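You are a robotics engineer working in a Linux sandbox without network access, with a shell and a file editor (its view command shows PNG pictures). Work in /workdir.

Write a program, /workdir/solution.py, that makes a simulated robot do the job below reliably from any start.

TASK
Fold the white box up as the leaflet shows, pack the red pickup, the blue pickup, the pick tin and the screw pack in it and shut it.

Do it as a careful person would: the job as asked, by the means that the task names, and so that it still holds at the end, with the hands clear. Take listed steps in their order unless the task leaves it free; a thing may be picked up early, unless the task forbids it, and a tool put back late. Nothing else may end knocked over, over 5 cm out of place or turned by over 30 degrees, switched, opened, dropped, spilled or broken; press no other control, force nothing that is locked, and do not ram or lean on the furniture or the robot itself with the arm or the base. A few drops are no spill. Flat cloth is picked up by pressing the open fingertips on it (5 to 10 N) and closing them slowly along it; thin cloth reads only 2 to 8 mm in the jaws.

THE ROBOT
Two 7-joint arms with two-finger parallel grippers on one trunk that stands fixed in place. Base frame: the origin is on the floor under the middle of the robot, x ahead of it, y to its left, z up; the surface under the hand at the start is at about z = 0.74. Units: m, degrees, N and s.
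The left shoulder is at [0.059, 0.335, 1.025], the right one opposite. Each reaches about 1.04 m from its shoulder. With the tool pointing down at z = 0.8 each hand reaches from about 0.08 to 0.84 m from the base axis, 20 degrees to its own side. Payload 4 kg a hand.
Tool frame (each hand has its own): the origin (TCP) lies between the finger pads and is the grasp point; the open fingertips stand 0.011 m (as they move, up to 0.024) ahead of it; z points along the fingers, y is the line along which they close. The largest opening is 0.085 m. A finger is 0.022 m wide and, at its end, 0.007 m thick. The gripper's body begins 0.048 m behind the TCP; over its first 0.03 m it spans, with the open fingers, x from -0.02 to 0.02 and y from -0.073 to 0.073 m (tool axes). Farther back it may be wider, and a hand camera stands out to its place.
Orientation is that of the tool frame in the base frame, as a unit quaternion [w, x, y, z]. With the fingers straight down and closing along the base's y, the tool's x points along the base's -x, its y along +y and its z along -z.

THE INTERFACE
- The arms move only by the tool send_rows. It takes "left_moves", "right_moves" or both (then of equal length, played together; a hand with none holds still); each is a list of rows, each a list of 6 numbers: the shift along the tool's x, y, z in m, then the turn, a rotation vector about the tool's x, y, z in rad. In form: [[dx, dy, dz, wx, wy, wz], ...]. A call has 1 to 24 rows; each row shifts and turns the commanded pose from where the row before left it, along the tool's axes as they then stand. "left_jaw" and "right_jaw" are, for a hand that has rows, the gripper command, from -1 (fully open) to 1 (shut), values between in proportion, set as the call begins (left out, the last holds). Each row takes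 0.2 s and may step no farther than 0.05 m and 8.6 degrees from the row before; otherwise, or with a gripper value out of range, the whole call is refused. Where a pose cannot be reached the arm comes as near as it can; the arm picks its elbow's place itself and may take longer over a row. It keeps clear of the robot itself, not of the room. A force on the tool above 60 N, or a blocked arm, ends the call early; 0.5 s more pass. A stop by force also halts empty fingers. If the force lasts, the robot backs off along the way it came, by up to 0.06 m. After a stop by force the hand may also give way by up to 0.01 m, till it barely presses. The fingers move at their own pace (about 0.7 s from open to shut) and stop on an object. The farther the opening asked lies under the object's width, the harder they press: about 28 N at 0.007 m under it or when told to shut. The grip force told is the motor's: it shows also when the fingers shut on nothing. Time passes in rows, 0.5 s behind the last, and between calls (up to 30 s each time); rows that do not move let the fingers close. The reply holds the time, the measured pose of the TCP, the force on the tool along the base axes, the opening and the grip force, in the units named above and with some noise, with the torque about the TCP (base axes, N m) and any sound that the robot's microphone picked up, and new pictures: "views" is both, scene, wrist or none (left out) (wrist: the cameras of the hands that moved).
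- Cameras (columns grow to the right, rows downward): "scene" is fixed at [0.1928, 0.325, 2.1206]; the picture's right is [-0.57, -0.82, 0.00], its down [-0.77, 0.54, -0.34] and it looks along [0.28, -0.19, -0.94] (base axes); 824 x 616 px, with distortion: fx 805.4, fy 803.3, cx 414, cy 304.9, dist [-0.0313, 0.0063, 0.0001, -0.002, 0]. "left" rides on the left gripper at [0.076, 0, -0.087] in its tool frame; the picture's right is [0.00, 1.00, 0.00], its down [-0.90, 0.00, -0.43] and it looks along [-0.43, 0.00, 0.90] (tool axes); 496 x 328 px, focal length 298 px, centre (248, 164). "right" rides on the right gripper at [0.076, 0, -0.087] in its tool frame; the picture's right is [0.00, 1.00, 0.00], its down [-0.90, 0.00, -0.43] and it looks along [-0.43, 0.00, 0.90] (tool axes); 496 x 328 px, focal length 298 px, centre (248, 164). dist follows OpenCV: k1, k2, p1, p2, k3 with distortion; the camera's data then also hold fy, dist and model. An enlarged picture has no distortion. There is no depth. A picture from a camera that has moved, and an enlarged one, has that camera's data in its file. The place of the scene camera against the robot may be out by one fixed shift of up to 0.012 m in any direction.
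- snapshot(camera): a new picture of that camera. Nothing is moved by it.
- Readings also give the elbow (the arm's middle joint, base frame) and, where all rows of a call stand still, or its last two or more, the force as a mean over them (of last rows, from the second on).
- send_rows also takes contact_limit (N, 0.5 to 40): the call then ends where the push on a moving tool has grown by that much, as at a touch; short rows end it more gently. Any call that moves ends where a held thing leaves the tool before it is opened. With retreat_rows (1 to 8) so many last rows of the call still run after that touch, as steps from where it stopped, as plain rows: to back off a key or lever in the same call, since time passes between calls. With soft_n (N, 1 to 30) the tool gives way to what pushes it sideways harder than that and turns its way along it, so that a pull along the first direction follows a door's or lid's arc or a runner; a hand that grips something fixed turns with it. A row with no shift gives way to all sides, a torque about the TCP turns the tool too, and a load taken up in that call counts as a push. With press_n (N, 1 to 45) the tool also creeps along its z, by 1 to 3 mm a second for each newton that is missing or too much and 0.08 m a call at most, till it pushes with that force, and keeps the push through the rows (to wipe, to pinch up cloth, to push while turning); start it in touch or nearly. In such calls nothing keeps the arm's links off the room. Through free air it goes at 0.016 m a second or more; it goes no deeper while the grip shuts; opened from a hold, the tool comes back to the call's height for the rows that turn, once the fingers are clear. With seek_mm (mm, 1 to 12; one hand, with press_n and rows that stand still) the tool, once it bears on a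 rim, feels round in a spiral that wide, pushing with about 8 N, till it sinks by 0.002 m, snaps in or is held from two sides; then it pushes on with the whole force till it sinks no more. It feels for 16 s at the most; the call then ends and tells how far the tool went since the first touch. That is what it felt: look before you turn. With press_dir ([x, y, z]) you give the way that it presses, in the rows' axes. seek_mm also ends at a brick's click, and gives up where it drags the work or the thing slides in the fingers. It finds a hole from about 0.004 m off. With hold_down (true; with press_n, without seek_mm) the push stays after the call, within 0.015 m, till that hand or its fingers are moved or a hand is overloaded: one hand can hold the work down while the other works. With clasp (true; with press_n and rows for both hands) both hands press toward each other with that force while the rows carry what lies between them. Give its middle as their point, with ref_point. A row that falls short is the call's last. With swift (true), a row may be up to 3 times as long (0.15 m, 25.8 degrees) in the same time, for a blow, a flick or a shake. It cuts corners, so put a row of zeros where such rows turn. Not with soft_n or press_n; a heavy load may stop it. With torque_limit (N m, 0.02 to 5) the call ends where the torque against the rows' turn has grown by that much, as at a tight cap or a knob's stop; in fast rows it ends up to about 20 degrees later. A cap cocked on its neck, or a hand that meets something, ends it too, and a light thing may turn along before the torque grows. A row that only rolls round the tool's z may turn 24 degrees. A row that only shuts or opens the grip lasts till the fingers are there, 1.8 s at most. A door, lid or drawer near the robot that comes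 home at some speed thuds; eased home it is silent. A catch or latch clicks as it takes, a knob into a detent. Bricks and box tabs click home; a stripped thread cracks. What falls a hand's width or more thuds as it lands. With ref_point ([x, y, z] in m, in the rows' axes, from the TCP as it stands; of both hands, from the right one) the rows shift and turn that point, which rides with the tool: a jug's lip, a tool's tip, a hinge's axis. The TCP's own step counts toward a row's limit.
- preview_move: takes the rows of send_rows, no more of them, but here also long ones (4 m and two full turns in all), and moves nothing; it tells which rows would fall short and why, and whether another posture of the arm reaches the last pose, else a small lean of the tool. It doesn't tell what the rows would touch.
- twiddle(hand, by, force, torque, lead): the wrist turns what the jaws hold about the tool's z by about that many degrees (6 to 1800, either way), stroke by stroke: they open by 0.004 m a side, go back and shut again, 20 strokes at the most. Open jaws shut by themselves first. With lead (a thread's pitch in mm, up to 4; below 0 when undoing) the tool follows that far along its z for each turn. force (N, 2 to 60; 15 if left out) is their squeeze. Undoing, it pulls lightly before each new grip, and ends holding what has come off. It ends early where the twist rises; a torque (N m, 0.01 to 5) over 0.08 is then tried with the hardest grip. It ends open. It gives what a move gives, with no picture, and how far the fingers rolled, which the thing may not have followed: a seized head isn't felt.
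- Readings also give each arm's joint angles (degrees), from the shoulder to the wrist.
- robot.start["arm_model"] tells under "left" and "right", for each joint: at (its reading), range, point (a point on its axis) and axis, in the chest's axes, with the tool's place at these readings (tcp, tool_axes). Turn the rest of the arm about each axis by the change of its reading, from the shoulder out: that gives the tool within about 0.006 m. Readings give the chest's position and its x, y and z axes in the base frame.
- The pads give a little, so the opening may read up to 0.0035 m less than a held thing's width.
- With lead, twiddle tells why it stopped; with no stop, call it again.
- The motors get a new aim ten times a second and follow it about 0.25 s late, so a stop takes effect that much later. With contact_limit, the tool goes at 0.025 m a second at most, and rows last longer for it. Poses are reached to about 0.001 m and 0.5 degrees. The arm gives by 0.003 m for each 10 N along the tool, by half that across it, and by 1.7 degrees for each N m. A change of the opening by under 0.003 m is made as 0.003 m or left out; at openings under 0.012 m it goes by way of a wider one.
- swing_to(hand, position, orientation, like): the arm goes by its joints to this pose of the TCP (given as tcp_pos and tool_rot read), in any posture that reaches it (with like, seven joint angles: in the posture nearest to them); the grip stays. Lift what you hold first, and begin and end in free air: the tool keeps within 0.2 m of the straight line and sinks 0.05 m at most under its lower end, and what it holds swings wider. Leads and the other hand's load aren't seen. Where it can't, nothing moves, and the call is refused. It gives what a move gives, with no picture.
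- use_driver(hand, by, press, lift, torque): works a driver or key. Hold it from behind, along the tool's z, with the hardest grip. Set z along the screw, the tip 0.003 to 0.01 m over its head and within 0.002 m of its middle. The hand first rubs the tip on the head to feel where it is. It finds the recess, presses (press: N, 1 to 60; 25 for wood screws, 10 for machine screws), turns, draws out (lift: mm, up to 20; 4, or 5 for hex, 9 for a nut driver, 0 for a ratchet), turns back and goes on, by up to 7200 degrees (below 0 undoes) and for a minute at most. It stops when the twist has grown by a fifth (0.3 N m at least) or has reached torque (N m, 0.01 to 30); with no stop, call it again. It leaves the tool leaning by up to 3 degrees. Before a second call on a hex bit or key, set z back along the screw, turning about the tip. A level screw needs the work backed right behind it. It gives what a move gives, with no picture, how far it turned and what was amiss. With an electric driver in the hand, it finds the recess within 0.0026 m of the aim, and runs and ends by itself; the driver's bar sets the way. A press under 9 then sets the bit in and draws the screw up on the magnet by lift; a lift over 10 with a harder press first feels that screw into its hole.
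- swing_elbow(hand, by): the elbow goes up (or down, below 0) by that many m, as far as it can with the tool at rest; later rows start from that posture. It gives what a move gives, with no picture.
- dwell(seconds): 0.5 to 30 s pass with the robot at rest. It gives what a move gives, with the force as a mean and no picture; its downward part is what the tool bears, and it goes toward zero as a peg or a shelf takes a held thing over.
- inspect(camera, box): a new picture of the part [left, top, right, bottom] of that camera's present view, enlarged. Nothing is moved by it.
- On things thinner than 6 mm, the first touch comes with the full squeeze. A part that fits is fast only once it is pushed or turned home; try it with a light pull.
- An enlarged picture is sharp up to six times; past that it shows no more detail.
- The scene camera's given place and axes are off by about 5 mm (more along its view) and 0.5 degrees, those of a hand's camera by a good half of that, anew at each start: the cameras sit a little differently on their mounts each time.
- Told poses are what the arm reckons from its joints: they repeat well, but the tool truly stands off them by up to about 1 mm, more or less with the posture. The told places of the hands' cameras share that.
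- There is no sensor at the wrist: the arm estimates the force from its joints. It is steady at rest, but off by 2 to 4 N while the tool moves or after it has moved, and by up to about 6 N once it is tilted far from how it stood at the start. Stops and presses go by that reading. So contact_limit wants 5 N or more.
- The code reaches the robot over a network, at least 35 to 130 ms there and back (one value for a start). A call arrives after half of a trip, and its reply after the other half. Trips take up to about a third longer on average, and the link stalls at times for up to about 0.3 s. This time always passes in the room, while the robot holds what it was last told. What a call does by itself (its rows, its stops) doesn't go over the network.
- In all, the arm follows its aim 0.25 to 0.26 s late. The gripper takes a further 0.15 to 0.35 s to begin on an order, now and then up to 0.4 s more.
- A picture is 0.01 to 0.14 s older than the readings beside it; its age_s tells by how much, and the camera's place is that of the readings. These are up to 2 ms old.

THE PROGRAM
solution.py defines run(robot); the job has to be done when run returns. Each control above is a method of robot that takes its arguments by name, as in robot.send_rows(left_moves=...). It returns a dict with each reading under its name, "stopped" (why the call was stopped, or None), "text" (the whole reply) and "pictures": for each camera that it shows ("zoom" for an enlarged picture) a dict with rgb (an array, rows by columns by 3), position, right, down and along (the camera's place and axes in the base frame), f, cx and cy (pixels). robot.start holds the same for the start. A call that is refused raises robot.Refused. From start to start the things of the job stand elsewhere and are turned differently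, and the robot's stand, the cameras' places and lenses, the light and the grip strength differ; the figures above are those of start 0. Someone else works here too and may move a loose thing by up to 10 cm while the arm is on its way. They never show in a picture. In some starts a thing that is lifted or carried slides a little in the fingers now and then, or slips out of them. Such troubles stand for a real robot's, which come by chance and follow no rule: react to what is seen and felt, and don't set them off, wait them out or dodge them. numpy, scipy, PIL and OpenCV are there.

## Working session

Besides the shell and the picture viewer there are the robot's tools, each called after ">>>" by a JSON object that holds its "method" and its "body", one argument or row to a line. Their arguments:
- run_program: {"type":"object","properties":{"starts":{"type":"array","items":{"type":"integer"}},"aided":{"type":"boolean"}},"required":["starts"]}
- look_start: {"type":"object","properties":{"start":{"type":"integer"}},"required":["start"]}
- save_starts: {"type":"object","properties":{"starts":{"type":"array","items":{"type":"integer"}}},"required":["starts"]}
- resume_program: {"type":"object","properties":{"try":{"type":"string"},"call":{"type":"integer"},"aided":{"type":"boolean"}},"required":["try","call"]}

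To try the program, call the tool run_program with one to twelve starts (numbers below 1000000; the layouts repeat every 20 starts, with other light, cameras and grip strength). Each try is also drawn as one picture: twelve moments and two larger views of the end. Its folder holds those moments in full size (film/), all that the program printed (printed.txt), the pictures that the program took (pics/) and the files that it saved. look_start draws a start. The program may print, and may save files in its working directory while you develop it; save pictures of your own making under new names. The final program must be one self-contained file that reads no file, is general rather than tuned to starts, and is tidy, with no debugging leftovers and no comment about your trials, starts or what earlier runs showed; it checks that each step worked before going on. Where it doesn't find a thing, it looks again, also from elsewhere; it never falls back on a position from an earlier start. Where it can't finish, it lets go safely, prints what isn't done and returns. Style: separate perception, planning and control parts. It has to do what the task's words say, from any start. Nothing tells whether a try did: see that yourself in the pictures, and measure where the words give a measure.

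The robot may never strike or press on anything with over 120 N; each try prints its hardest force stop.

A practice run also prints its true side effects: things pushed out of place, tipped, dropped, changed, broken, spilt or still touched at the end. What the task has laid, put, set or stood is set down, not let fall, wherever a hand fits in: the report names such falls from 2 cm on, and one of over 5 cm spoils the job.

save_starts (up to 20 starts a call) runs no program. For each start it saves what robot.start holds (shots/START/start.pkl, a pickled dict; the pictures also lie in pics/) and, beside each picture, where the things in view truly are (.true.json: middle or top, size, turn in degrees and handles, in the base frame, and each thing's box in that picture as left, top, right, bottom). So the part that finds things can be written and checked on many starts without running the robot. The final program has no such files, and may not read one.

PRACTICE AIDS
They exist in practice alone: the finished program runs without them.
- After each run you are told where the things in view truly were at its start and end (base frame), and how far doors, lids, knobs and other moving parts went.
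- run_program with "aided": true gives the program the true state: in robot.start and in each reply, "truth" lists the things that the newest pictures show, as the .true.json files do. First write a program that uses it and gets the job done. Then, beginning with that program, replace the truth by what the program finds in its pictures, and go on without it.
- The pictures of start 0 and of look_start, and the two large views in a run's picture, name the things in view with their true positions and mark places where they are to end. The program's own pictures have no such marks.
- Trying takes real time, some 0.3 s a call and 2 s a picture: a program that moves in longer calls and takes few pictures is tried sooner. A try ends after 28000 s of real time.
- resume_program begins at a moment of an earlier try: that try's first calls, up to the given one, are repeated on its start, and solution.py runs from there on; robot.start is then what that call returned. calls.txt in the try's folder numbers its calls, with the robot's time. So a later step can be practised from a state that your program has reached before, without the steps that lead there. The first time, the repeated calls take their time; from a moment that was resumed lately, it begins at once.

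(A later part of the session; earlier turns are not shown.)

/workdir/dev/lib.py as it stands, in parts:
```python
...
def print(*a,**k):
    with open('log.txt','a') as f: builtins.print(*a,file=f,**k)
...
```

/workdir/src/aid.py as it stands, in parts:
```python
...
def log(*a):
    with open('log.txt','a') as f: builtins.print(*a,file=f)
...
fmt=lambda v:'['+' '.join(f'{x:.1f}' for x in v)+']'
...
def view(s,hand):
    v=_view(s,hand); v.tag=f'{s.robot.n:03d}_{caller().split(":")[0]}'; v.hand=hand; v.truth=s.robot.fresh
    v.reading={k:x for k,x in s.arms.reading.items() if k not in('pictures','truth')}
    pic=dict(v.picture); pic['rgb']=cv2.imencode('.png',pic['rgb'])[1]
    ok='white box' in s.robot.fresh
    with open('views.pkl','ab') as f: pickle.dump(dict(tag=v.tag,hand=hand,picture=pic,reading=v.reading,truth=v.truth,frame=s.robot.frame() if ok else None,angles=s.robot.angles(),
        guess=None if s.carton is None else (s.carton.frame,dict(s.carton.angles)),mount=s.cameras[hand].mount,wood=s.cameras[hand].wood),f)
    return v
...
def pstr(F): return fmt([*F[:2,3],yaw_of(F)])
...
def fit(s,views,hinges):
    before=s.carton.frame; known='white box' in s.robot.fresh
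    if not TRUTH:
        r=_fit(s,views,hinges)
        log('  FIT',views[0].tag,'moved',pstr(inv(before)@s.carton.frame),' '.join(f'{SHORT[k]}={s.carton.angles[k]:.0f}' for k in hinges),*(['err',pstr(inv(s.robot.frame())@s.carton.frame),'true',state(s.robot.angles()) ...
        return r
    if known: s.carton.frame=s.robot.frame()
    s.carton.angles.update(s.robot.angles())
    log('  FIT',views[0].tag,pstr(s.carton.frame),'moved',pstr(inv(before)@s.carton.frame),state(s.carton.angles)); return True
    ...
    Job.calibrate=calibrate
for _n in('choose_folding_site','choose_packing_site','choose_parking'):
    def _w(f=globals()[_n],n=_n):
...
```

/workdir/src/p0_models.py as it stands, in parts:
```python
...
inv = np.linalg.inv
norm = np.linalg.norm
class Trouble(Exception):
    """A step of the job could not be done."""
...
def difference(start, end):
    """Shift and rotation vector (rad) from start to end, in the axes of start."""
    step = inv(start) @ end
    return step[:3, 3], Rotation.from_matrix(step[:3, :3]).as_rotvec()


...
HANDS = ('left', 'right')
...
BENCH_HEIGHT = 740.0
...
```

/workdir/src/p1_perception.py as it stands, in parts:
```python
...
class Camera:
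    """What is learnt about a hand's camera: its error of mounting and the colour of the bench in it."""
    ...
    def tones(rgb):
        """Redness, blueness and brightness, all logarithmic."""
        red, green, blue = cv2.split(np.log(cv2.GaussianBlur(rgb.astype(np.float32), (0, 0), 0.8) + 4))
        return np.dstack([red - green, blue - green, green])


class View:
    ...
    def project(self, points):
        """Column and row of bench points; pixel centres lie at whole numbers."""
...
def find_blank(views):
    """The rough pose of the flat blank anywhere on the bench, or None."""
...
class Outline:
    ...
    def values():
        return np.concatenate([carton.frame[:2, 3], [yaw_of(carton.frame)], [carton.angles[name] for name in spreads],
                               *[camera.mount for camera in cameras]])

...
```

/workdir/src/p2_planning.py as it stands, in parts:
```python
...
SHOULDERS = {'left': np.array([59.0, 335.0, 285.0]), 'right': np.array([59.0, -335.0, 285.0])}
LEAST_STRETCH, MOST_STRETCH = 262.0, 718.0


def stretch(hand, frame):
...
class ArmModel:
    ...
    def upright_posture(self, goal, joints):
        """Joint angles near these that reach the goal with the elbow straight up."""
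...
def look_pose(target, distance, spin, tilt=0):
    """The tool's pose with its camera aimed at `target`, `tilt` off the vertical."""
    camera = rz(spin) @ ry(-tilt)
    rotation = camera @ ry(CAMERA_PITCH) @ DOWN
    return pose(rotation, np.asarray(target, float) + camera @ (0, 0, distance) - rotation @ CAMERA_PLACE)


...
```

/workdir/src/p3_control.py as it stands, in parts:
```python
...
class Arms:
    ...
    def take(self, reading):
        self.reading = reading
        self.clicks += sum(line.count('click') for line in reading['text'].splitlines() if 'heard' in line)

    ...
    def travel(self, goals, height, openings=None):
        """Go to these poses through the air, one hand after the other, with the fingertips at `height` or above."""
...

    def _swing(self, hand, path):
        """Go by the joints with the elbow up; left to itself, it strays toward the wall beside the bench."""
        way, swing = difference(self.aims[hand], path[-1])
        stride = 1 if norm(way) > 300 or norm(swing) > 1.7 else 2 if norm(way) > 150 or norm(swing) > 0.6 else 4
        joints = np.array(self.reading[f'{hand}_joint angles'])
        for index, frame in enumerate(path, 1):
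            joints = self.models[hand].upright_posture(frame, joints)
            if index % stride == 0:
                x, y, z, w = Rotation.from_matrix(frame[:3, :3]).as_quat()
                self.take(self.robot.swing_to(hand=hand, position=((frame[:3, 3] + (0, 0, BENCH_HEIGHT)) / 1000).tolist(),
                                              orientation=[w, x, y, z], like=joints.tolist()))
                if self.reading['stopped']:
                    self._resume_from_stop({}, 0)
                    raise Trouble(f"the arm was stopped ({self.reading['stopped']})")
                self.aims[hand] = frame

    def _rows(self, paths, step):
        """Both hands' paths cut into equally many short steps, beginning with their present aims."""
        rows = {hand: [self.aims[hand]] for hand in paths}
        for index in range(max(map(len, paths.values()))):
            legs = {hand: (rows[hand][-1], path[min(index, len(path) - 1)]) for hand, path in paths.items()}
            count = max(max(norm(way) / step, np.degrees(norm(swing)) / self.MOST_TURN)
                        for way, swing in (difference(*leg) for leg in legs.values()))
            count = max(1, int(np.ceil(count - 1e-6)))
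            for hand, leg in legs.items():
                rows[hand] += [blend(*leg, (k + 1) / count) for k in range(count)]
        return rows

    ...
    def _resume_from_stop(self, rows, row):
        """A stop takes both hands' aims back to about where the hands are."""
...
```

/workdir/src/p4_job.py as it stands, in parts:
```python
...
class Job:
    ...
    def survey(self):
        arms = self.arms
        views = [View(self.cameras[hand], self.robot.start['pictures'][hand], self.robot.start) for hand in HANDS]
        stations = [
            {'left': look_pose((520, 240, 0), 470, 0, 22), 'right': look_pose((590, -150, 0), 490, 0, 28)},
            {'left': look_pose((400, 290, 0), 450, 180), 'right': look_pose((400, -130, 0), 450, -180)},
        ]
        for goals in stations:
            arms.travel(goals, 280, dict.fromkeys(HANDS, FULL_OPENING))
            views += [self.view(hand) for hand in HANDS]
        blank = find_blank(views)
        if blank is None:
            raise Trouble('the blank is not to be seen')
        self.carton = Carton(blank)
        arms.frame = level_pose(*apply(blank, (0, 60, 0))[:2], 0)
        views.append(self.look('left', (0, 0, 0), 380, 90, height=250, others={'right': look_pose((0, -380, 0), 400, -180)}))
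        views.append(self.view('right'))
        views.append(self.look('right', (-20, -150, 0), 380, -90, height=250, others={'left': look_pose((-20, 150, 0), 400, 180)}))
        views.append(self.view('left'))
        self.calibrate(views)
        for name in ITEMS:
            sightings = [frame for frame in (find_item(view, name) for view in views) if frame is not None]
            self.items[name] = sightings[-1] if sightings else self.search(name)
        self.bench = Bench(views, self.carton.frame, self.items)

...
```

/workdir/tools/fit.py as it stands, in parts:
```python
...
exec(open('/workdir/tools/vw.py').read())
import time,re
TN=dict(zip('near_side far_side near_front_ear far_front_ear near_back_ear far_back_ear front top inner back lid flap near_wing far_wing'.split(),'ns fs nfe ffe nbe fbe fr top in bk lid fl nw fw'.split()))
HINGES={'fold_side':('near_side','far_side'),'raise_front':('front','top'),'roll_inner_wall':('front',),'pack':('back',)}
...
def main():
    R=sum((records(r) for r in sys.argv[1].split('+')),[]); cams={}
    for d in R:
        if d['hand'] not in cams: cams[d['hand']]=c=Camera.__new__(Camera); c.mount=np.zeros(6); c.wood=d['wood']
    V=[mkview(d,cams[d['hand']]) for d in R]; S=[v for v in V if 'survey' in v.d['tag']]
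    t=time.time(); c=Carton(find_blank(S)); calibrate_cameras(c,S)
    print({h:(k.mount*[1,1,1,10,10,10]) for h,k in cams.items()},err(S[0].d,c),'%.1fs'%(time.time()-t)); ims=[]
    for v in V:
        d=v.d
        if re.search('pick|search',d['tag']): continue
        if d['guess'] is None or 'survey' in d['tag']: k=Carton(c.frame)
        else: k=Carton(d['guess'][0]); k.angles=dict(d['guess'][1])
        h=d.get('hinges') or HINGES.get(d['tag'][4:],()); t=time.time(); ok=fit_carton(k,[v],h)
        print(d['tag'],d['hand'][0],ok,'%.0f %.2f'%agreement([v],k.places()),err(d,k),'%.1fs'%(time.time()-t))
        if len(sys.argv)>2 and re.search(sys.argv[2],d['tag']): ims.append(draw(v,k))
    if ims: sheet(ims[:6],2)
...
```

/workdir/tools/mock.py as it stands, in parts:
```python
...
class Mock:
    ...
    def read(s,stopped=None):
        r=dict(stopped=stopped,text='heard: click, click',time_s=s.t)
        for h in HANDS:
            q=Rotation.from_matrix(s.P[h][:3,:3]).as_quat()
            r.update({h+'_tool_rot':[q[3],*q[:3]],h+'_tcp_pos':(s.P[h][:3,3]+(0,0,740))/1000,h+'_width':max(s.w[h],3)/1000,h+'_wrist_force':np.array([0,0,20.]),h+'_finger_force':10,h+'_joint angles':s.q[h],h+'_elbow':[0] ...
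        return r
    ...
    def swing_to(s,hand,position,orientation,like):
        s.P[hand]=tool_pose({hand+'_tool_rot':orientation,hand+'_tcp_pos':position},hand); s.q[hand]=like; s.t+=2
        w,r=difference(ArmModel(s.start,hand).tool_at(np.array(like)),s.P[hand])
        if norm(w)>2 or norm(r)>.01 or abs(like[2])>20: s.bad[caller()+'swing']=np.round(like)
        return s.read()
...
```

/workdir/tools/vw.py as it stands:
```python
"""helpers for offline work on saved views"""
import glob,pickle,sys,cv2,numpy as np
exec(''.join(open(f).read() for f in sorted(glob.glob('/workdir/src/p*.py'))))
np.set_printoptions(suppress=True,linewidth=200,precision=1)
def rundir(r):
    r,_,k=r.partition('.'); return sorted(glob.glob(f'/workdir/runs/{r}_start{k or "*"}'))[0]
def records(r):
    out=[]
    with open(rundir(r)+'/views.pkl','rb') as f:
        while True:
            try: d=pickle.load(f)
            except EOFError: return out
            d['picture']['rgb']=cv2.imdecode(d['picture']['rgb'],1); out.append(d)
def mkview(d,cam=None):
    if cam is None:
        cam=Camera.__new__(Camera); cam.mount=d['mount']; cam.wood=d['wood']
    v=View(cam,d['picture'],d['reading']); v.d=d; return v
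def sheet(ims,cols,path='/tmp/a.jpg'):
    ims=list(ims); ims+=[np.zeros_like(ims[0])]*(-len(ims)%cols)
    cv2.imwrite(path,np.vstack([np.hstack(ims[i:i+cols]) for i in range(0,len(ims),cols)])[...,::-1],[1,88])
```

```bash
cd /workdir && python3 - <<'E'
p='src/p3_control.py'; s=open(p).read()
old=s[s.index("    def _swing(self"):s.index("    def _rows(self")]
new='''    def unwind(self, hand, goal):
        """Swing to a pose in the posture from which the wrist can make all the job's turns."""
        self._swing_to(hand, goal, self.models[hand].upright_posture(goal, HOME_POSTURE))

    def _swing(self, hand, path):
        """Go by the joints with the elbow up; left to itself, it strays toward the wall beside the bench."""
        way, swing = difference(self.aims[hand], path[-1])
        stride = 1 if norm(way) > 300 or norm(swing) > 1.7 else 2 if norm(way) > 150 or norm(swing) > 0.6 else 4
        joints = np.array(self.reading[f'{hand}_joint angles'])
        for index, frame in enumerate(path, 1):
            joints = self.models[hand].upright_posture(frame, joints)
            if index % stride == 0:
                self._swing_to(hand, frame, joints)

    def _swing_to(self, hand, frame, joints):
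        x, y, z, w = Rotation.from_matrix(frame[:3, :3]).as_quat()
        self.take(self.robot.swing_to(hand=hand, position=((frame[:3, 3] + (0, 0, BENCH_HEIGHT)) / 1000).tolist(),
                                      orientation=[w, x, y, z], like=joints.tolist()))
        if self.reading['stopped']:
            self._resume_from_stop({}, 0)
            raise Trouble(f"the arm was stopped ({self.reading['stopped']})")
        self.aims[hand] = frame

'''
s=s.replace(old,new); open(p,'w').write(s)
p='src/p2_planning.py'; s=open(p).read()
s=s.replace("LEAST_STRETCH, MOST_STRETCH = 262.0, 718.0\n","LEAST_STRETCH, MOST_STRETCH = 262.0, 718.0\nHOME_POSTURE = np.array([15.0, 15.0, 0.0, 85.0, 0.0, 80.0, 160.0])\n"); open(p,'w').write(s)
p='src/p4_job.py'; s=open(p).read()
old=s[s.index("        stations = ["):s.index("        blank = find_blank(views)")]
new='''        arms.unwind('left', look_pose((520, 240, 0), 470, 0, 22))
        arms.unwind('right', look_pose((590, -150, 0), 490, 0, 28))
        views += [self.view(hand) for hand in HANDS]
        arms.travel({'left': look_pose((400, 290, 0), 450, 180), 'right': look_pose((400, -130, 0), 450, -180)}, 280)
        views += [self.view(hand) for hand in HANDS]
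'''
s=s.replace(old,new); open(p,'w').write(s)
p='src/aid.py'; s=open(p).read()
s=s.replace("    before=s.carton.frame; known='white box' in s.robot.fresh\n","    before=s.carton.frame; known='white box' in s.robot.fresh\n    with open('fits.txt','a') as f: builtins.print(views[0].tag,*hinges,file=f)\n")
s=s.replace("for _n in('choose_folding_site'","""else:
    _cal=Job.calibrate
    def calibrate(s,views):
        _cal(s,views)
        if 'white box' in s.robot.truth: log('  CAL err',pstr(inv(s.robot.frame())@s.carton.frame),*[fmt(c.mount) for c in s.cameras.values()])
    Job.calibrate=calibrate
for _n in('choose_folding_site'""")
open(p,'w').write(s)
p='tools/fit.py'; s=open(p).read()
s=s.replace("    R=sum(","    H={l.split()[0]:tuple(l.split()[1:]) for r in sys.argv[1].split('+') if os.path.exists(rundir(r)+'/fits.txt') for l in open(rundir(r)+'/fits.txt')}\n    R=sum(").replace("h=d.get('hinges') or HINGES.get(d['tag'][4:],())","h=H.get(d['tag'],HINGES.get(d['tag'][4:],()))").replace("import time,re","import time,re,os")
open(p,'w').write(s)
E
./mk last=0
```

```text
(no output)
```

>>> {"method": "run_program", "body": {
  "starts": [0,4,5,6,8,11,13,15],
  "aided": true
}}

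```text
start 0: the program ran to its end; ended at 55 s after 34 calls; force stops 0; side effects: none; picture: runs/054_start0/film.png
truly, at the start (base frame, m): white box middle [0.558, 0.232, 0.741], turned -12.0 degrees; red pickup middle [0.457, -0.096, 0.75], turned -103.0 degrees; white box inside top [0.558, 0.233, 0.743], turned -12.0 degrees; blue pickup middle [0.612, -0.009, 0.75], turned -60.0 degrees; pick tin middle [0.552, -0.117, 0.749], turned 26.0 degrees; screw pack middle [0.803, -0.082, 0.749], turned -120.0 degrees; white box left side middle [0.449, 0.255, 0.741], turned to 0.0 degrees (shut 90.0, open 0.0); white box left front ear middle [0.428, 0.154, 0.741], turned to -0.0 degrees (shut 90.0, open 0.0); white box front wall middle [0.537, 0.133, 0.741], turned to -0.0 degrees (shut 90.0, open 0.0); white box left back ear middle [0.47, 0.353, 0.741], turned to 0.0 degrees (shut 90.0, open 0.0); white box wall top middle [0.531, 0.106, 0.741], turned to -0.0 degrees (shut 90.0, open 0.0); white box back wall middle [0.579, 0.33, 0.741], turned to -0.0 degrees (shut 90.0, open 0.0); white box inner wall middle [0.525, 0.08, 0.741], turned to 0.0 degrees (shut 90.0, open 0.0); white box right side middle [0.666, 0.209, 0.741], turned to 0.0 degrees (shut 90.0, open 0.0); cream dome knob middle [0.51, -0.225, 0.749], turned 90.0 degrees; white box right front ear middle [0.645, 0.109, 0.741], turned to -0.0 degrees (shut 90.0, open 0.0)
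truly, at the end (base frame, m): white box middle [0.558, 0.232, 0.741], turned -12.0 degrees; red pickup middle [0.457, -0.096, 0.75], turned -103.0 degrees; white box inside top [0.558, 0.233, 0.743], turned -12.0 degrees; blue pickup middle [0.612, -0.009, 0.75], turned -60.0 degrees; pick tin middle [0.552, -0.117, 0.749], turned 26.0 degrees; screw pack middle [0.803, -0.082, 0.749], turned -120.0 degrees; white box wall top middle [0.531, 0.106, 0.741], turned to -0.0 degrees (shut 90.0, open 0.0); white box front wall middle [0.537, 0.133, 0.741], turned to -0.0 degrees (shut 90.0, open 0.0); white box inner wall middle [0.525, 0.08, 0.741], turned to 0.0 degrees (shut 90.0, open 0.0); white box right front ear middle [0.645, 0.109, 0.741], turned to -0.0 degrees (shut 90.0, open 0.0); white box left lid wing middle [0.501, 0.448, 0.741], turned to 0.0 degrees (shut 90.0, open 0.0); white box left front ear middle [0.428, 0.154, 0.741], turned to -0.0 degrees (shut 90.0, open 0.0); white box lid middle [0.599, 0.424, 0.741], turned to 0.0 degrees (shut 90.0, open 0.0); white box left back ear middle [0.47, 0.353, 0.741], turned to 0.0 degrees (shut 90.0, open 0.0); white box right side middle [0.666, 0.209, 0.741], turned to 0.0 degrees (shut 90.0, open 0.0); white box lid flap middle [0.617, 0.513, 0.741], turned to 0.0 degrees (shut 90.0, open 0.0)
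truly, parts that move: white box left side turns from 90 (shut) to 0 (open) degrees: 0 at the start, 0 to 0 on the way, 0 at the end; white box left front ear turns from 90 (shut) to 0 (open) degrees: -0 at the start, -0 to -0 on the way, -0 at the end; white box front wall turns from 90 (shut) to 0 (open) degrees: -0 at the start, -0 to -0 on the way, -0 at the end; white box left back ear turns from 90 (shut) to 0 (open) degrees: 0 at the start, 0 to 0 on the way, 0 at the end; white box wall top turns from 90 (shut) to 0 (open) degrees: -0 at the start, -0 to -0 on the way, -0 at the end; white box back wall turns from 90 (shut) to 0 (open) degrees: -0 at the start, -0 to -0 on the way, -0 at the end; white box inner wall turns from 90 (shut) to 0 (open) degrees: 0 at the start, 0 to 0 on the way, 0 at the end; white box right side turns from 90 (shut) to 0 (open) degrees: 0 at the start, 0 to 0 on the way, 0 at the end
DONE

start 4: the program ran to its end; ended at 71 s after 34 calls; force stops 0; side effects: none; picture: runs/054_start4/film.png
truly, at the start (base frame, m): white box middle [0.397, 0.057, 0.741], turned -9.0 degrees; red pickup middle [0.342, -0.267, 0.75], turned -172.0 degrees; white box inside top [0.398, 0.059, 0.743], turned -9.0 degrees; blue pickup middle [0.539, -0.16, 0.75], turned 22.0 degrees; pick tin middle [0.442, -0.179, 0.749], turned 175.0 degrees; screw pack middle [0.543, -0.259, 0.749], turned -70.0 degrees; box leaflet middle [0.711, 0.13, 0.873], turned -90.0 degrees; white box right back ear middle [0.521, 0.14, 0.741], turned to 0.0 degrees (shut 90.0, open 0.0); control pot middle [0.529, -0.391, 0.756], turned -85.0 degrees; control pot middle [0.459, -0.389, 0.756], turned -102.0 degrees; cream dome knob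 middle [0.48, -0.325, 0.749], turned 90.0 degrees; cream dome knob middle [0.55, -0.325, 0.749], turned 90.0 degrees; jack socket middle [0.595, -0.39, 0.755], turned -96.0 degrees; white box right side middle [0.507, 0.04, 0.741], turned to 0.0 degrees (shut 90.0, open 0.0); white box right lid wing middle [0.526, 0.239, 0.741], turned to 0.0 degrees (shut 90.0, open 0.0); cream dome knob middle [0.41, -0.325, 0.749], turned 90.0 degrees
truly, at the end (base frame, m): white box middle [0.397, 0.057, 0.741], turned -9.0 degrees; red pickup middle [0.342, -0.267, 0.75], turned -172.0 degrees; white box inside top [0.398, 0.059, 0.743], turned -9.0 degrees; blue pickup middle [0.539, -0.16, 0.75], turned 22.0 degrees; pick tin middle [0.442, -0.179, 0.749], turned 175.0 degrees; screw pack middle [0.543, -0.259, 0.749], turned -70.0 degrees; white box wall top middle [0.378, -0.07, 0.741], turned to -0.0 degrees (shut 90.0, open 0.0); white box front wall middle [0.382, -0.043, 0.741], turned to -0.0 degrees (shut 90.0, open 0.0); white box inner wall middle [0.374, -0.097, 0.741], turned to 0.0 degrees (shut 90.0, open 0.0); white box right front ear middle [0.492, -0.061, 0.741], turned to -0.0 degrees (shut 90.0, open 0.0); white box left lid wing middle [0.328, 0.269, 0.741], turned to 0.0 degrees (shut 90.0, open 0.0); white box left front ear middle [0.273, -0.028, 0.741], turned to -0.0 degrees (shut 90.0, open 0.0); white box lid middle [0.426, 0.251, 0.741], turned to 0.0 degrees (shut 90.0, open 0.0); white box left back ear middle [0.303, 0.172, 0.741], turned to 0.0 degrees (shut 90.0, open 0.0); white box lid flap middle [0.44, 0.341, 0.741], turned to 0.0 degrees (shut 90.0, open 0.0); white box right side middle [0.507, 0.04, 0.741], turned to 0.0 degrees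 (shut 90.0, open 0.0)
truly, parts that move: white box right back ear turns from 90 (shut) to 0 (open) degrees: 0 at the start, 0 to 0 on the way, 0 at the end; white box right side turns from 90 (shut) to 0 (open) degrees: 0 at the start, 0 to 0 on the way, 0 at the end; white box right lid wing turns from 90 (shut) to 0 (open) degrees: 0 at the start, 0 to 0 on the way, 0 at the end; white box lid turns from 90 (shut) to 0 (open) degrees: 0 at the start, 0 to 0 on the way, 0 at the end; white box back wall turns from 90 (shut) to 0 (open) degrees: -0 at the start, -0 to -0 on the way, -0 at the end; white box left lid wing turns from 90 (shut) to 0 (open) degrees: 0 at the start, 0 to 0 on the way, 0 at the end; white box inner wall turns from 90 (shut) to 0 (open) degrees: 0 at the start, 0 to 0 on the way, 0 at the end; white box lid flap turns from 90 (shut) to 0 (open) degrees: 0 at the start, 0 to 0 on the way, 0 at the end
DONE

start 5: the program ran to its end; ended at 70 s after 34 calls; force stops 0; side effects: none; picture: runs/054_start5/film.png
truly, at the start (base frame, m): white box middle [0.53, 0.274, 0.741], turned 0.0 degrees; red pickup middle [0.53, 0.039, 0.75], turned -81.0 degrees; white box inside top [0.53, 0.276, 0.743], turned 0.0 degrees; blue pickup middle [0.701, -0.074, 0.75], turned -3.0 degrees; pick tin middle [0.559, -0.083, 0.749], turned 23.0 degrees; screw pack middle [0.675, 0.052, 0.749], turned -117.0 degrees; cream dome knob middle [0.56, -0.175, 0.749], turned 90.0 degrees; white box back wall middle [0.53, 0.375, 0.741], turned to -0.0 degrees (shut 90.0, open 0.0); white box left back ear middle [0.419, 0.375, 0.741], turned to 0.0 degrees (shut 90.0, open 0.0); cream dome knob middle [0.63, -0.175, 0.749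], turned 90.0 degrees; control pot middle [0.539, -0.241, 0.756], turned -82.0 degrees; white box lid middle [0.53, 0.471, 0.741], turned to 0.0 degrees (shut 90.0, open 0.0); white box left lid wing middle [0.43, 0.474, 0.741], turned to 0.0 degrees (shut 90.0, open 0.0); control pot middle [0.609, -0.238, 0.756], turned -102.0 degrees; white box left side middle [0.419, 0.274, 0.741], turned to -0.0 degrees (shut 90.0, open 0.0); white box right back ear middle [0.64, 0.374, 0.741], turned to 0.0 degrees (shut 90.0, open 0.0)
truly, at the end (base frame, m): white box middle [0.53, 0.274, 0.741], turned 0.0 degrees; red pickup middle [0.53, 0.039, 0.75], turned -81.0 degrees; white box inside top [0.53, 0.276, 0.743], turned 0.0 degrees; blue pickup middle [0.701, -0.074, 0.75], turned -3.0 degrees; screw pack middle [0.675, 0.052, 0.749], turned -117.0 degrees; white box wall top middle [0.529, 0.146, 0.741], turned to -0.0 degrees (shut 90.0, open 0.0); white box front wall middle [0.529, 0.174, 0.741], turned to -0.0 degrees (shut 90.0, open 0.0); white box inner wall middle [0.529, 0.119, 0.741], turned to 0.0 degrees (shut 90.0, open 0.0); white box left front ear middle [0.419, 0.172, 0.741], turned to -0.0 degrees (shut 90.0, open 0.0); white box lid middle [0.53, 0.471, 0.741], turned to 0.0 degrees (shut 90.0, open 0.0); white box left lid wing middle [0.43, 0.474, 0.741], turned to 0.0 degrees (shut 90.0, open 0.0); white box right front ear middle [0.64, 0.172, 0.741], turned to -0.0 degrees (shut 90.0, open 0.0); white box lid flap middle [0.53, 0.562, 0.741], turned to 0.0 degrees (shut 90.0, open 0.0); white box left side middle [0.419, 0.274, 0.741], turned to -0.0 degrees (shut 90.0, open 0.0); white box back wall middle [0.53, 0.375, 0.741], turned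 to -0.0 degrees (shut 90.0, open 0.0); white box left back ear middle [0.419, 0.375, 0.741], turned to 0.0 degrees (shut 90.0, open 0.0)
truly, parts that move: white box back wall turns from 90 (shut) to 0 (open) degrees: -0 at the start, -0 to -0 on the way, -0 at the end; white box left back ear turns from 90 (shut) to 0 (open) degrees: 0 at the start, 0 to 0 on the way, 0 at the end; white box lid turns from 90 (shut) to 0 (open) degrees: 0 at the start, 0 to 0 on the way, 0 at the end; white box left lid wing turns from 90 (shut) to 0 (open) degrees: 0 at the start, 0 to 0 on the way, 0 at the end; white box left side turns from 90 (shut) to 0 (open) degrees: -0 at the start, -0 to -0 on the way, -0 at the end; white box right back ear turns from 90 (shut) to 0 (open) degrees: 0 at the start, 0 to 0 on the way, 0 at the end; white box left front ear turns from 90 (shut) to 0 (open) degrees: -0 at the start, -0 to -0 on the way, -0 at the end; white box inner wall turns from 90 (shut) to 0 (open) degrees: 0 at the start, 0 to 0 on the way, 0 at the end
DONE

start 6: the program ran to its end; ended at 56 s after 34 calls; force stops 0; side effects: none; picture: runs/054_start6/film.png
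truly, at the start (base frame, m): white box middle [0.358, 0.239, 0.741], turned -28.0 degrees; red pickup middle [0.265, -0.052, 0.75], turned -155.0 degrees; white box inside top [0.359, 0.241, 0.743], turned -28.0 degrees; blue pickup middle [0.529, 0.086, 0.75], turned 66.0 degrees; pick tin middle [0.461, -0.154, 0.749], turned 137.0 degrees; screw pack middle [0.371, -0.046, 0.749], turned -180.0 degrees; white box right lid wing middle [0.539, 0.369, 0.741], turned to 0.0 degrees (shut 90.0, open 0.0); white box lid middle [0.449, 0.413, 0.741], turned to 0.0 degrees (shut 90.0, open 0.0); white box right back ear middle [0.502, 0.277, 0.741], turned to 0.0 degrees (shut 90.0, open 0.0); white box back wall middle [0.405, 0.328, 0.741], turned to -0.0 degrees (shut 90.0, open 0.0); white box lid flap middle [0.491, 0.494, 0.741], turned to 0.0 degrees (shut 90.0, open 0.0); box leaflet middle [0.69, 0.197, 0.873], turned -90.0 degrees; cream dome knob middle [0.5, -0.225, 0.749], turned 90.0 degrees; white box left lid wing middle [0.361, 0.462, 0.741], turned to 0.0 degrees (shut 90.0, open 0.0); white box right side middle [0.456, 0.188, 0.741], turned to 0.0 degrees (shut 90.0, open 0.0); cream dome knob middle [0.43, -0.225, 0.749], turned 90.0 degrees
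truly, at the end (base frame, m): white box middle [0.358, 0.239, 0.741], turned -28.0 degrees; red pickup middle [0.265, -0.052, 0.75], turned -155.0 degrees; white box inside top [0.359, 0.241, 0.743], turned -28.0 degrees; blue pickup middle [0.529, 0.086, 0.75], turned 66.0 degrees; pick tin middle [0.461, -0.154, 0.749], turned 137.0 degrees; screw pack middle [0.371, -0.046, 0.749], turned -180.0 degrees; white box right front ear middle [0.409, 0.097, 0.741], turned to -0.0 degrees (shut 90.0, open 0.0); white box front wall middle [0.312, 0.15, 0.741], turned to -0.0 degrees (shut 90.0, open 0.0); white box wall top middle [0.299, 0.125, 0.741], turned to -0.0 degrees (shut 90.0, open 0.0); white box inner wall middle [0.287, 0.101, 0.741], turned to 0.0 degrees (shut 90.0, open 0.0); white box left lid wing middle [0.361, 0.462, 0.741], turned to 0.0 degrees (shut 90.0, open 0.0); white box right side middle [0.456, 0.188, 0.741], turned to 0.0 degrees (shut 90.0, open 0.0); white box left back ear middle [0.307, 0.379, 0.741], turned to 0.0 degrees (shut 90.0, open 0.0); white box lid middle [0.449, 0.413, 0.741], turned to 0.0 degrees (shut 90.0, open 0.0); white box back wall middle [0.405, 0.328, 0.741], turned to -0.0 degrees (shut 90.0, open 0.0); white box left front ear middle [0.213, 0.199, 0.741], turned to -0.0 degrees (shut 90.0, open 0.0)
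truly, parts that move: white box right lid wing turns from 90 (shut) to 0 (open) degrees: 0 at the start, 0 to 0 on the way, 0 at the end; white box lid turns from 90 (shut) to 0 (open) degrees: 0 at the start, 0 to 0 on the way, 0 at the end; white box right back ear turns from 90 (shut) to 0 (open) degrees: 0 at the start, 0 to 0 on the way, 0 at the end; white box back wall turns from 90 (shut) to 0 (open) degrees: -0 at the start, -0 to -0 on the way, -0 at the end; white box lid flap turns from 90 (shut) to 0 (open) degrees: 0 at the start, 0 to 0 on the way, 0 at the end; white box left lid wing turns from 90 (shut) to 0 (open) degrees: 0 at the start, 0 to 0 on the way, 0 at the end; white box right side turns from 90 (shut) to 0 (open) degrees: 0 at the start, 0 to 0 on the way, 0 at the end; white box right front ear turns from 90 (shut) to 0 (open) degrees: -0 at the start, -0 to -0 on the way, -0 at the end
DONE

start 8: the program ran to its end; ended at 57 s after 34 calls; force stops 0; side effects: none; picture: runs/054_start8/film.png
truly, at the start (base frame, m): white box middle [0.58, 0.283, 0.741], turned 2.0 degrees; red pickup middle [0.467, -0.093, 0.75], turned -2.0 degrees; white box inside top [0.58, 0.285, 0.743], turned 2.0 degrees; blue pickup middle [0.488, 0.034, 0.75], turned 166.0 degrees; pick tin middle [0.587, -0.133, 0.749], turned 105.0 degrees; screw pack middle [0.765, -0.072, 0.749], turned 144.0 degrees; cream dome knob middle [0.51, -0.225, 0.749], turned 90.0 degrees; cream dome knob middle [0.58, -0.225, 0.749], turned 90.0 degrees; white box left side middle [0.469, 0.279, 0.741], turned to 0.0 degrees (shut 90.0, open 0.0); control pot middle [0.489, -0.291, 0.756], turned -82.0 degrees; control pot middle [0.559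, -0.289, 0.756], turned -102.0 degrees; white box front wall middle [0.584, 0.182, 0.741], turned to -0.0 degrees (shut 90.0, open 0.0); white box left front ear middle [0.473, 0.177, 0.741], turned to -0.0 degrees (shut 90.0, open 0.0); white box back wall middle [0.576, 0.384, 0.741], turned to -0.0 degrees (shut 90.0, open 0.0); white box left back ear middle [0.466, 0.379, 0.741], turned to 0.0 degrees (shut 90.0, open 0.0); cream dome knob middle [0.65, -0.225, 0.749], turned 90.0 degrees
truly, at the end (base frame, m): white box middle [0.58, 0.283, 0.741], turned 2.0 degrees; red pickup middle [0.467, -0.093, 0.75], turned -2.0 degrees; white box inside top [0.58, 0.285, 0.743], turned 2.0 degrees; blue pickup middle [0.488, 0.034, 0.75], turned 166.0 degrees; white box wall top middle [0.585, 0.155, 0.741], turned to -0.0 degrees (shut 90.0, open 0.0); white box front wall middle [0.584, 0.182, 0.741], turned to -0.0 degrees (shut 90.0, open 0.0); white box inner wall middle [0.586, 0.128, 0.741], turned to 0.0 degrees (shut 90.0, open 0.0); white box left front ear middle [0.473, 0.177, 0.741], turned to -0.0 degrees (shut 90.0, open 0.0); white box lid middle [0.572, 0.479, 0.741], turned to 0.0 degrees (shut 90.0, open 0.0); white box left lid wing middle [0.472, 0.478, 0.741], turned to 0.0 degrees (shut 90.0, open 0.0); white box lid flap middle [0.569, 0.57, 0.741], turned to 0.0 degrees (shut 90.0, open 0.0); white box right front ear middle [0.694, 0.185, 0.741], turned to -0.0 degrees (shut 90.0, open 0.0); white box left side middle [0.469, 0.279, 0.741], turned to 0.0 degrees (shut 90.0, open 0.0); white box back wall middle [0.576, 0.384, 0.741], turned to -0.0 degrees (shut 90.0, open 0.0); white box left back ear middle [0.466, 0.379, 0.741], turned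 to 0.0 degrees (shut 90.0, open 0.0); box leaflet middle [0.817, 0.222, 0.873], turned -88.0 degrees
truly, parts that move: white box left side turns from 90 (shut) to 0 (open) degrees: 0 at the start, 0 to 0 on the way, 0 at the end; white box front wall turns from 90 (shut) to 0 (open) degrees: -0 at the start, -0 to -0 on the way, -0 at the end; white box left front ear turns from 90 (shut) to 0 (open) degrees: -0 at the start, -0 to -0 on the way, -0 at the end; white box back wall turns from 90 (shut) to 0 (open) degrees: -0 at the start, -0 to -0 on the way, -0 at the end; white box left back ear turns from 90 (shut) to 0 (open) degrees: 0 at the start, 0 to 0 on the way, 0 at the end; white box wall top turns from 90 (shut) to 0 (open) degrees: -0 at the start, -0 to -0 on the way, -0 at the end; white box inner wall turns from 90 (shut) to 0 (open) degrees: 0 at the start, 0 to 0 on the way, 0 at the end; white box left lid wing turns from 90 (shut) to 0 (open) degrees: 0 at the start, 0 to 0 on the way, 0 at the end
DONE

start 11: the program ran to its end; ended at 59 s after 34 calls; force stops 0; side effects: none; picture: runs/054_start11/film.png
truly, at the start (base frame, m): white box middle [0.57, 0.101, 0.741], turned -23.0 degrees; red pickup middle [0.458, -0.26, 0.75], turned 90.0 degrees; white box inside top [0.57, 0.103, 0.743], turned -23.0 degrees; blue pickup middle [0.654, -0.153, 0.75], turned -153.0 degrees; pick tin middle [0.852, -0.205, 0.749], turned 76.0 degrees; screw pack middle [0.655, -0.247, 0.749], turned -163.0 degrees; white box left side middle [0.468, 0.144, 0.741], turned to 0.0 degrees (shut 90.0, open 0.0); white box front wall middle [0.531, 0.008, 0.741], turned to -0.0 degrees (shut 90.0, open 0.0); white box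 back wall middle [0.609, 0.194, 0.741], turned to -0.0 degrees (shut 90.0, open 0.0); white box left front ear middle [0.428, 0.049, 0.741], turned to -0.0 degrees (shut 90.0, open 0.0); white box wall top middle [0.52, -0.017, 0.741], turned to -0.0 degrees (shut 90.0, open 0.0); white box left back ear middle [0.507, 0.236, 0.741], turned to 0.0 degrees (shut 90.0, open 0.0); white box right side middle [0.672, 0.058, 0.741], turned to 0.0 degrees (shut 90.0, open 0.0); white box inner wall middle [0.51, -0.042, 0.741], turned to 0.0 degrees (shut 90.0, open 0.0); white box right front ear middle [0.632, -0.036, 0.741], turned to -0.0 degrees (shut 90.0, open 0.0); white box right back ear middle [0.71, 0.151, 0.741], turned to 0.0 degrees (shut 90.0, open 0.0)
truly, at the end (base frame, m): white box middle [0.57, 0.101, 0.741], turned -23.0 degrees; red pickup middle [0.458, -0.26, 0.75], turned 90.0 degrees; white box inside top [0.57, 0.103, 0.743], turned -23.0 degrees; blue pickup middle [0.654, -0.153, 0.75], turned -153.0 degrees; screw pack middle [0.655, -0.247, 0.749], turned -163.0 degrees; white box wall top middle [0.52, -0.017, 0.741], turned to -0.0 degrees (shut 90.0, open 0.0); white box front wall middle [0.531, 0.008, 0.741], turned to -0.0 degrees (shut 90.0, open 0.0); white box right front ear middle [0.632, -0.036, 0.741], turned to -0.0 degrees (shut 90.0, open 0.0); white box inner wall middle [0.51, -0.042, 0.741], turned to 0.0 degrees (shut 90.0, open 0.0); white box left lid wing middle [0.554, 0.324, 0.741], turned to 0.0 degrees (shut 90.0, open 0.0); white box right side middle [0.672, 0.058, 0.741], turned to 0.0 degrees (shut 90.0, open 0.0); white box left back ear middle [0.507, 0.236, 0.741], turned to 0.0 degrees (shut 90.0,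 open 0.0); white box lid middle [0.646, 0.282, 0.741], turned to 0.0 degrees (shut 90.0, open 0.0); white box left front ear middle [0.428, 0.049, 0.741], turned to -0.0 degrees (shut 90.0, open 0.0); white box back wall middle [0.609, 0.194, 0.741], turned to -0.0 degrees (shut 90.0, open 0.0); white box lid flap middle [0.681, 0.366, 0.741], turned to 0.0 degrees (shut 90.0, open 0.0)
truly, parts that move: white box left side turns from 90 (shut) to 0 (open) degrees: 0 at the start, 0 to 0 on the way, 0 at the end; white box front wall turns from 90 (shut) to 0 (open) degrees: -0 at the start, -0 to -0 on the way, -0 at the end; white box back wall turns from 90 (shut) to 0 (open) degrees: -0 at the start, -0 to -0 on the way, -0 at the end; white box left front ear turns from 90 (shut) to 0 (open) degrees: -0 at the start, -0 to -0 on the way, -0 at the end; white box wall top turns from 90 (shut) to 0 (open) degrees: -0 at the start, -0 to -0 on the way, -0 at the end; white box left back ear turns from 90 (shut) to 0 (open) degrees: 0 at the start, 0 to 0 on the way, 0 at the end; white box right side turns from 90 (shut) to 0 (open) degrees: 0 at the start, 0 to 0 on the way, 0 at the end; white box inner wall turns from 90 (shut) to 0 (open) degrees: 0 at the start, 0 to 0 on the way, 0 at the end
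DONE

start 13: the program ran to its end; ended at 55 s after 34 calls; force stops 0; side effects: none; picture: runs/054_start13/film.png
truly, at the start (base frame, m): white box middle [0.521, 0.29, 0.742], turned 28.0 degrees; red pickup middle [0.391, -0.134, 0.75], turned 72.0 degrees; white box inside top [0.52, 0.291, 0.743], turned 28.0 degrees; blue pickup middle [0.369, 0.05, 0.75], turned 69.0 degrees; pick tin middle [0.541, 0.041, 0.749], turned -62.0 degrees; screw pack middle [0.498, -0.083, 0.749], turned -134.0 degrees; white box right side middle [0.618, 0.342, 0.742], turned to 0.0 degrees (shut 90.0, open 0.0); white box front wall middle [0.568, 0.201, 0.742], turned to -0.0 degrees (shut 90.0, open 0.0); white box right front ear middle [0.667, 0.251, 0.742], turned to 0.0 degrees (shut 90.0, open 0.0); white box back wall middle [0.473, 0.379, 0.741], turned to 0.0 degrees (shut 90.0, open 0.0); white box right back ear middle [0.571, 0.43, 0.741], turned to 0.0 degrees (shut 90.0, open 0.0); box leaflet middle [0.786, 0.241, 0.873], turned -90.0 degrees; white box wall top middle [0.581, 0.177, 0.742], turned to 0.0 degrees (shut 90.0, open 0.0); white box inner wall middle [0.594, 0.153, 0.742], turned to 0.0 degrees (shut 90.0, open 0.0); white box left side middle [0.423, 0.238, 0.742], turned to -0.0 degrees (shut 90.0, open 0.0); white box left front ear middle [0.471, 0.147, 0.742], turned to -0.0 degrees (shut 90.0, open 0.0)
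truly, at the end (base frame, m): white box middle [0.521, 0.29, 0.742], turned 28.0 degrees; red pickup middle [0.391, -0.134, 0.75], turned 72.0 degrees; white box inside top [0.52, 0.291, 0.743], turned 28.0 degrees; blue pickup middle [0.369, 0.05, 0.75], turned 69.0 degrees; pick tin middle [0.541, 0.041, 0.749], turned -62.0 degrees; screw pack middle [0.498, -0.083, 0.749], turned -134.0 degrees; white box left front ear middle [0.471, 0.147, 0.742], turned to -0.0 degrees (shut 90.0, open 0.0); white box left side middle [0.423, 0.238, 0.742], turned to -0.0 degrees (shut 90.0, open 0.0); white box front wall middle [0.568, 0.201, 0.742], turned to -0.0 degrees (shut 90.0, open 0.0); white box wall top middle [0.581, 0.177, 0.742], turned to 0.0 degrees (shut 90.0, open 0.0); white box lid middle [0.429, 0.463, 0.742], turned to 0.0 degrees (shut 90.0, open 0.0); white box inner wall middle [0.594, 0.153, 0.742], turned to 0.0 degrees (shut 90.0, open 0.0); white box right lid wing middle [0.516, 0.513, 0.742], turned to 0.0 degrees (shut 90.0, open 0.0); white box lid flap middle [0.386, 0.543, 0.742], turned to -0.0 degrees (shut 90.0, open 0.0); white box back wall middle [0.473, 0.379, 0.741], turned to 0.0 degrees (shut 90.0, open 0.0); white box left lid wing middle [0.339, 0.419, 0.742], turned to 0.0 degrees (shut 90.0, open 0.0)
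truly, parts that move: white box right side turns from 90 (shut) to 0 (open) degrees: 0 at the start, 0 to 0 on the way, 0 at the end; white box front wall turns from 90 (shut) to 0 (open) degrees: -0 at the start, -0 to -0 on the way, -0 at the end; white box right front ear turns from 90 (shut) to 0 (open) degrees: 0 at the start, 0 to 0 on the way, 0 at the end; white box back wall turns from 90 (shut) to 0 (open) degrees: 0 at the start, 0 to 0 on the way, 0 at the end; white box right back ear turns from 90 (shut) to 0 (open) degrees: 0 at the start, 0 to 0 on the way, 0 at the end; white box wall top turns from 90 (shut) to 0 (open) degrees: 0 at the start, 0 to 0 on the way, 0 at the end; white box inner wall turns from 90 (shut) to 0 (open) degrees: 0 at the start, 0 to 0 on the way, 0 at the end; white box left side turns from 90 (shut) to 0 (open) degrees: -0 at the start, -0 to -0 on the way, -0 at the end
DONE

start 15: the program ran to its end; ended at 74 s after 49 calls; force stops 0; side effects: none; picture: runs/054_start15/film.png
truly, at the start (base frame, m): white box middle [0.509, 0.165, 0.741], turned 20.0 degrees; red pickup middle [0.753, -0.116, 0.75], turned 92.0 degrees; white box inside top [0.508, 0.166, 0.743], turned 20.0 degrees; blue pickup middle [0.561, -0.058, 0.75], turned 159.0 degrees; pick tin middle [0.666, -0.041, 0.749], turned -124.0 degrees; screw pack middle [0.486, -0.172, 0.749], turned -156.0 degrees; white box back wall middle [0.475, 0.26, 0.741], turned to -0.0 degrees (shut 90.0, open 0.0); white box right side middle [0.613, 0.202, 0.741], turned to 0.0 degrees (shut 90.0, open 0.0); white box front wall middle [0.542, 0.07, 0.741], turned to -0.0 degrees (shut 90.0, open 0.0); white box left side middle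 [0.404, 0.127, 0.741], turned to 0.0 degrees (shut 90.0, open 0.0); white box right back ear middle [0.579, 0.296, 0.741], turned to 0.0 degrees (shut 90.0, open 0.0); white box wall top middle [0.552, 0.044, 0.741], turned to -0.0 degrees (shut 90.0, open 0.0); white box left back ear middle [0.371, 0.222, 0.741], turned to 0.0 degrees (shut 90.0, open 0.0); cream dome knob middle [0.51, -0.225, 0.749], turned 90.0 degrees; white box right front ear middle [0.647, 0.105, 0.741], turned to -0.0 degrees (shut 90.0, open 0.0); white box left front ear middle [0.439, 0.031, 0.741], turned to -0.0 degrees (shut 90.0, open 0.0)
truly, at the end (base frame, m): white box middle [0.509, 0.165, 0.741], turned 20.0 degrees; red pickup middle [0.753, -0.116, 0.75], turned 92.0 degrees; white box inside top [0.508, 0.166, 0.743], turned 20.0 degrees; blue pickup middle [0.561, -0.058, 0.75], turned 159.0 degrees; pick tin middle [0.666, -0.041, 0.749], turned -124.0 degrees; screw pack middle [0.486, -0.172, 0.749], turned -156.0 degrees; cream dome knob middle [0.58, -0.225, 0.749], turned 90.0 degrees; cream dome knob middle [0.51, -0.225, 0.749], turned 90.0 degrees; control pot middle [0.559, -0.288, 0.756], turned -102.0 degrees; white box lid middle [0.442, 0.349, 0.741], turned to -0.0 degrees (shut 90.0, open 0.0); control pot middle [0.489, -0.291, 0.756], turned -82.0 degrees; cream dome knob middle [0.65, -0.225, 0.749], turned 90.0 degrees; white box lid flap middle [0.412, 0.435, 0.741], turned to 0.0 degrees (shut 90.0, open 0.0); control pot middle [0.629, -0.29, 0.756], turned -85.0 degrees; white box right lid wing middle [0.536, 0.386, 0.741], turned to 0.0 degrees (shut 90.0, open 0.0); white box left lid wing middle [0.347, 0.318, 0.741], turned to 0.0 degrees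 (shut 90.0, open 0.0)
truly, parts that move: white box back wall turns from 90 (shut) to 0 (open) degrees: -0 at the start, -0 to -0 on the way, -0 at the end; white box right side turns from 90 (shut) to 0 (open) degrees: 0 at the start, 0 to 0 on the way, 0 at the end; white box front wall turns from 90 (shut) to 0 (open) degrees: -0 at the start, -0 to -0 on the way, -0 at the end; white box left side turns from 90 (shut) to 0 (open) degrees: 0 at the start, 0 to 0 on the way, 0 at the end; white box right back ear turns from 90 (shut) to 0 (open) degrees: 0 at the start, 0 to 0 on the way, 0 at the end; white box wall top turns from 90 (shut) to 0 (open) degrees: -0 at the start, -0 to -0 on the way, -0 at the end; white box left back ear turns from 90 (shut) to 0 (open) degrees: 0 at the start, 0 to 0 on the way, 0 at the end; white box right front ear turns from 90 (shut) to 0 (open) degrees: -0 at the start, -0 to -0 on the way, -0 at the end
FAIL 0 Trouble('the red pickup is not to be seen')
```

```bash
cd /workdir; for d in runs/054_* runs/05[5-9]_* runs/06*; do [ -d $d ] && echo $d $(grep -E "CAL|FAIL|END" $d/log.txt); done
```

```text
runs/054_start0 CAL err [0.4 -0.2 -0.1] [1.5 -2.1 4.5 0.0 -0.1 0.2] [2.6 -4.0 2.0 0.3 -0.3 0.1] END call 34 t=55 real=31
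runs/054_start11 CAL err [0.4 -0.7 -0.1] [0.7 -1.4 -3.5 -0.0 -0.1 0.0] [3.1 -0.4 2.5 0.3 0.1 0.2] END call 34 t=59 real=33
runs/054_start13 CAL err [0.7 -0.9 0.0] [-0.1 1.0 -3.6 0.1 -0.2 0.2] [1.8 -0.6 5.5 0.1 0.3 0.1] END call 34 t=55 real=30
runs/054_start15 CAL err [0.3 0.3 -0.4] [1.2 0.6 -0.2 -0.4 -0.4 0.2] [2.4 -2.8 -2.5 -0.1 -0.2 0.4] FAIL 0 Trouble('the red pickup is not to be seen') [('survey', 1379)] END call 49 t=74 real=41
runs/054_start4 CAL err [0.0 0.7 -0.1] [2.1 1.1 -1.6 0.1 0.2 0.2] [-1.1 -0.0 0.6 0.0 0.1 0.2] END call 34 t=71 real=39
runs/054_start5 CAL err [0.3 0.5 0.2] [-0.9 -1.2 7.5 0.2 0.3 -0.0] [-2.6 -3.0 -2.6 0.2 -0.2 -0.4] END call 34 t=69 real=38
runs/054_start6 CAL err [0.7 -0.4 -0.2] [0.1 -0.2 -3.1 0.1 -0.1 0.1] [-1.0 1.5 -4.6 -0.1 -0.5 0.7] END call 34 t=56 real=32
runs/054_start8 CAL err [0.8 -0.8 0.0] [0.6 -2.0 2.2 -0.1 -0.1 0.4] [2.8 1.3 2.5 -0.0 -0.2 0.1] END call 34 t=57 real=32
```

```bash
cd /workdir && cat > /tmp/t.py <<'E'
exec(open('/workdir/tools/vw.py').read())
R=records('054.15'); ims=[]
for d in R:
    v=mkview(d); p=v.project(np.array([(753+dx,-116+dy,21.) for dx in(-12,12) for dy in(-30,0,30)])).round().astype(int)
    if (p>0).all() and (p<(496,328)).all():
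        T=Camera.tones(d['picture']['rgb'])-d['wood']; print(d['tag'],np.round(T[p[::2,1],p[::2,0]].astype(float),2).tolist())
        ims+=[d['picture']['rgb'],(np.dstack([v.masks['red'],v.masks['card'],v.masks['wood']])*255).astype(np.uint8)]
sheet(ims[:6],2)
E
python3 /tmp/t.py; python3 tools/items.py 054.0 054.4 054.5 054.6 054.8 054.11 054.13 054.15 | grep -v no-truth
```

```text
004_survey [[1.06, 0.15, -0.83], [-0.18, 0.36, -2.46], [-0.16, 0.39, -1.77]]
006_survey [[1.14, 0.14, -1.23], [1.13, 0.14, -1.23], [1.1, 0.09, -1.22]]
037_search [[1.15, 0.18, -1.25], [0.05, -0.08, -1.76], [0.89, -0.13, -1.83]]
040_search [[1.13, 0.15, -1.25], [1.09, 0.17, -1.22], [1.1, 0.17, -1.23]]
046_search [[1.14, 0.17, -1.23], [1.15, 0.13, -1.27], [1.04, 0.02, -1.18]]
049_search [[1.13, 0.13, -1.18], [1.13, 0.18, -1.22], [1.16, 0.13, -1.23]]
054.0:006_survey screw pack ERR 10
054.0:025_survey red pickup ERR 9
054.5:004_survey pick tin ERR 10
054.5:004_survey red pickup ERR 9
054.5:006_survey pick tin ERR 8
054.5:006_survey red pickup ERR 14
054.5:006_survey blue pickup ERR 10
054.6:017_survey screw pack MISS
054.6:025_survey screw pack MISS
054.13:015_survey pick tin MISS
054.13:025_survey screw pack MISS
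054.13:032_survey blue pickup MISS
054.15:006_survey red pickup MISS
054.15:025_survey screw pack MISS
054.15:040_search screw pack MISS
054.15:040_search red pickup MISS
054.15:049_search red pickup MISS
{'pick tin': (29, np.float64(3.5), np.float64(9.9)), 'screw pack': (16, np.float64(2.4), np.float64(10.5)), 'red pickup': (19, np.float64(5.4), np.float64(13.6)), 'blue pickup': (29, np.float64(3.4), np.float64(10.4))}
```

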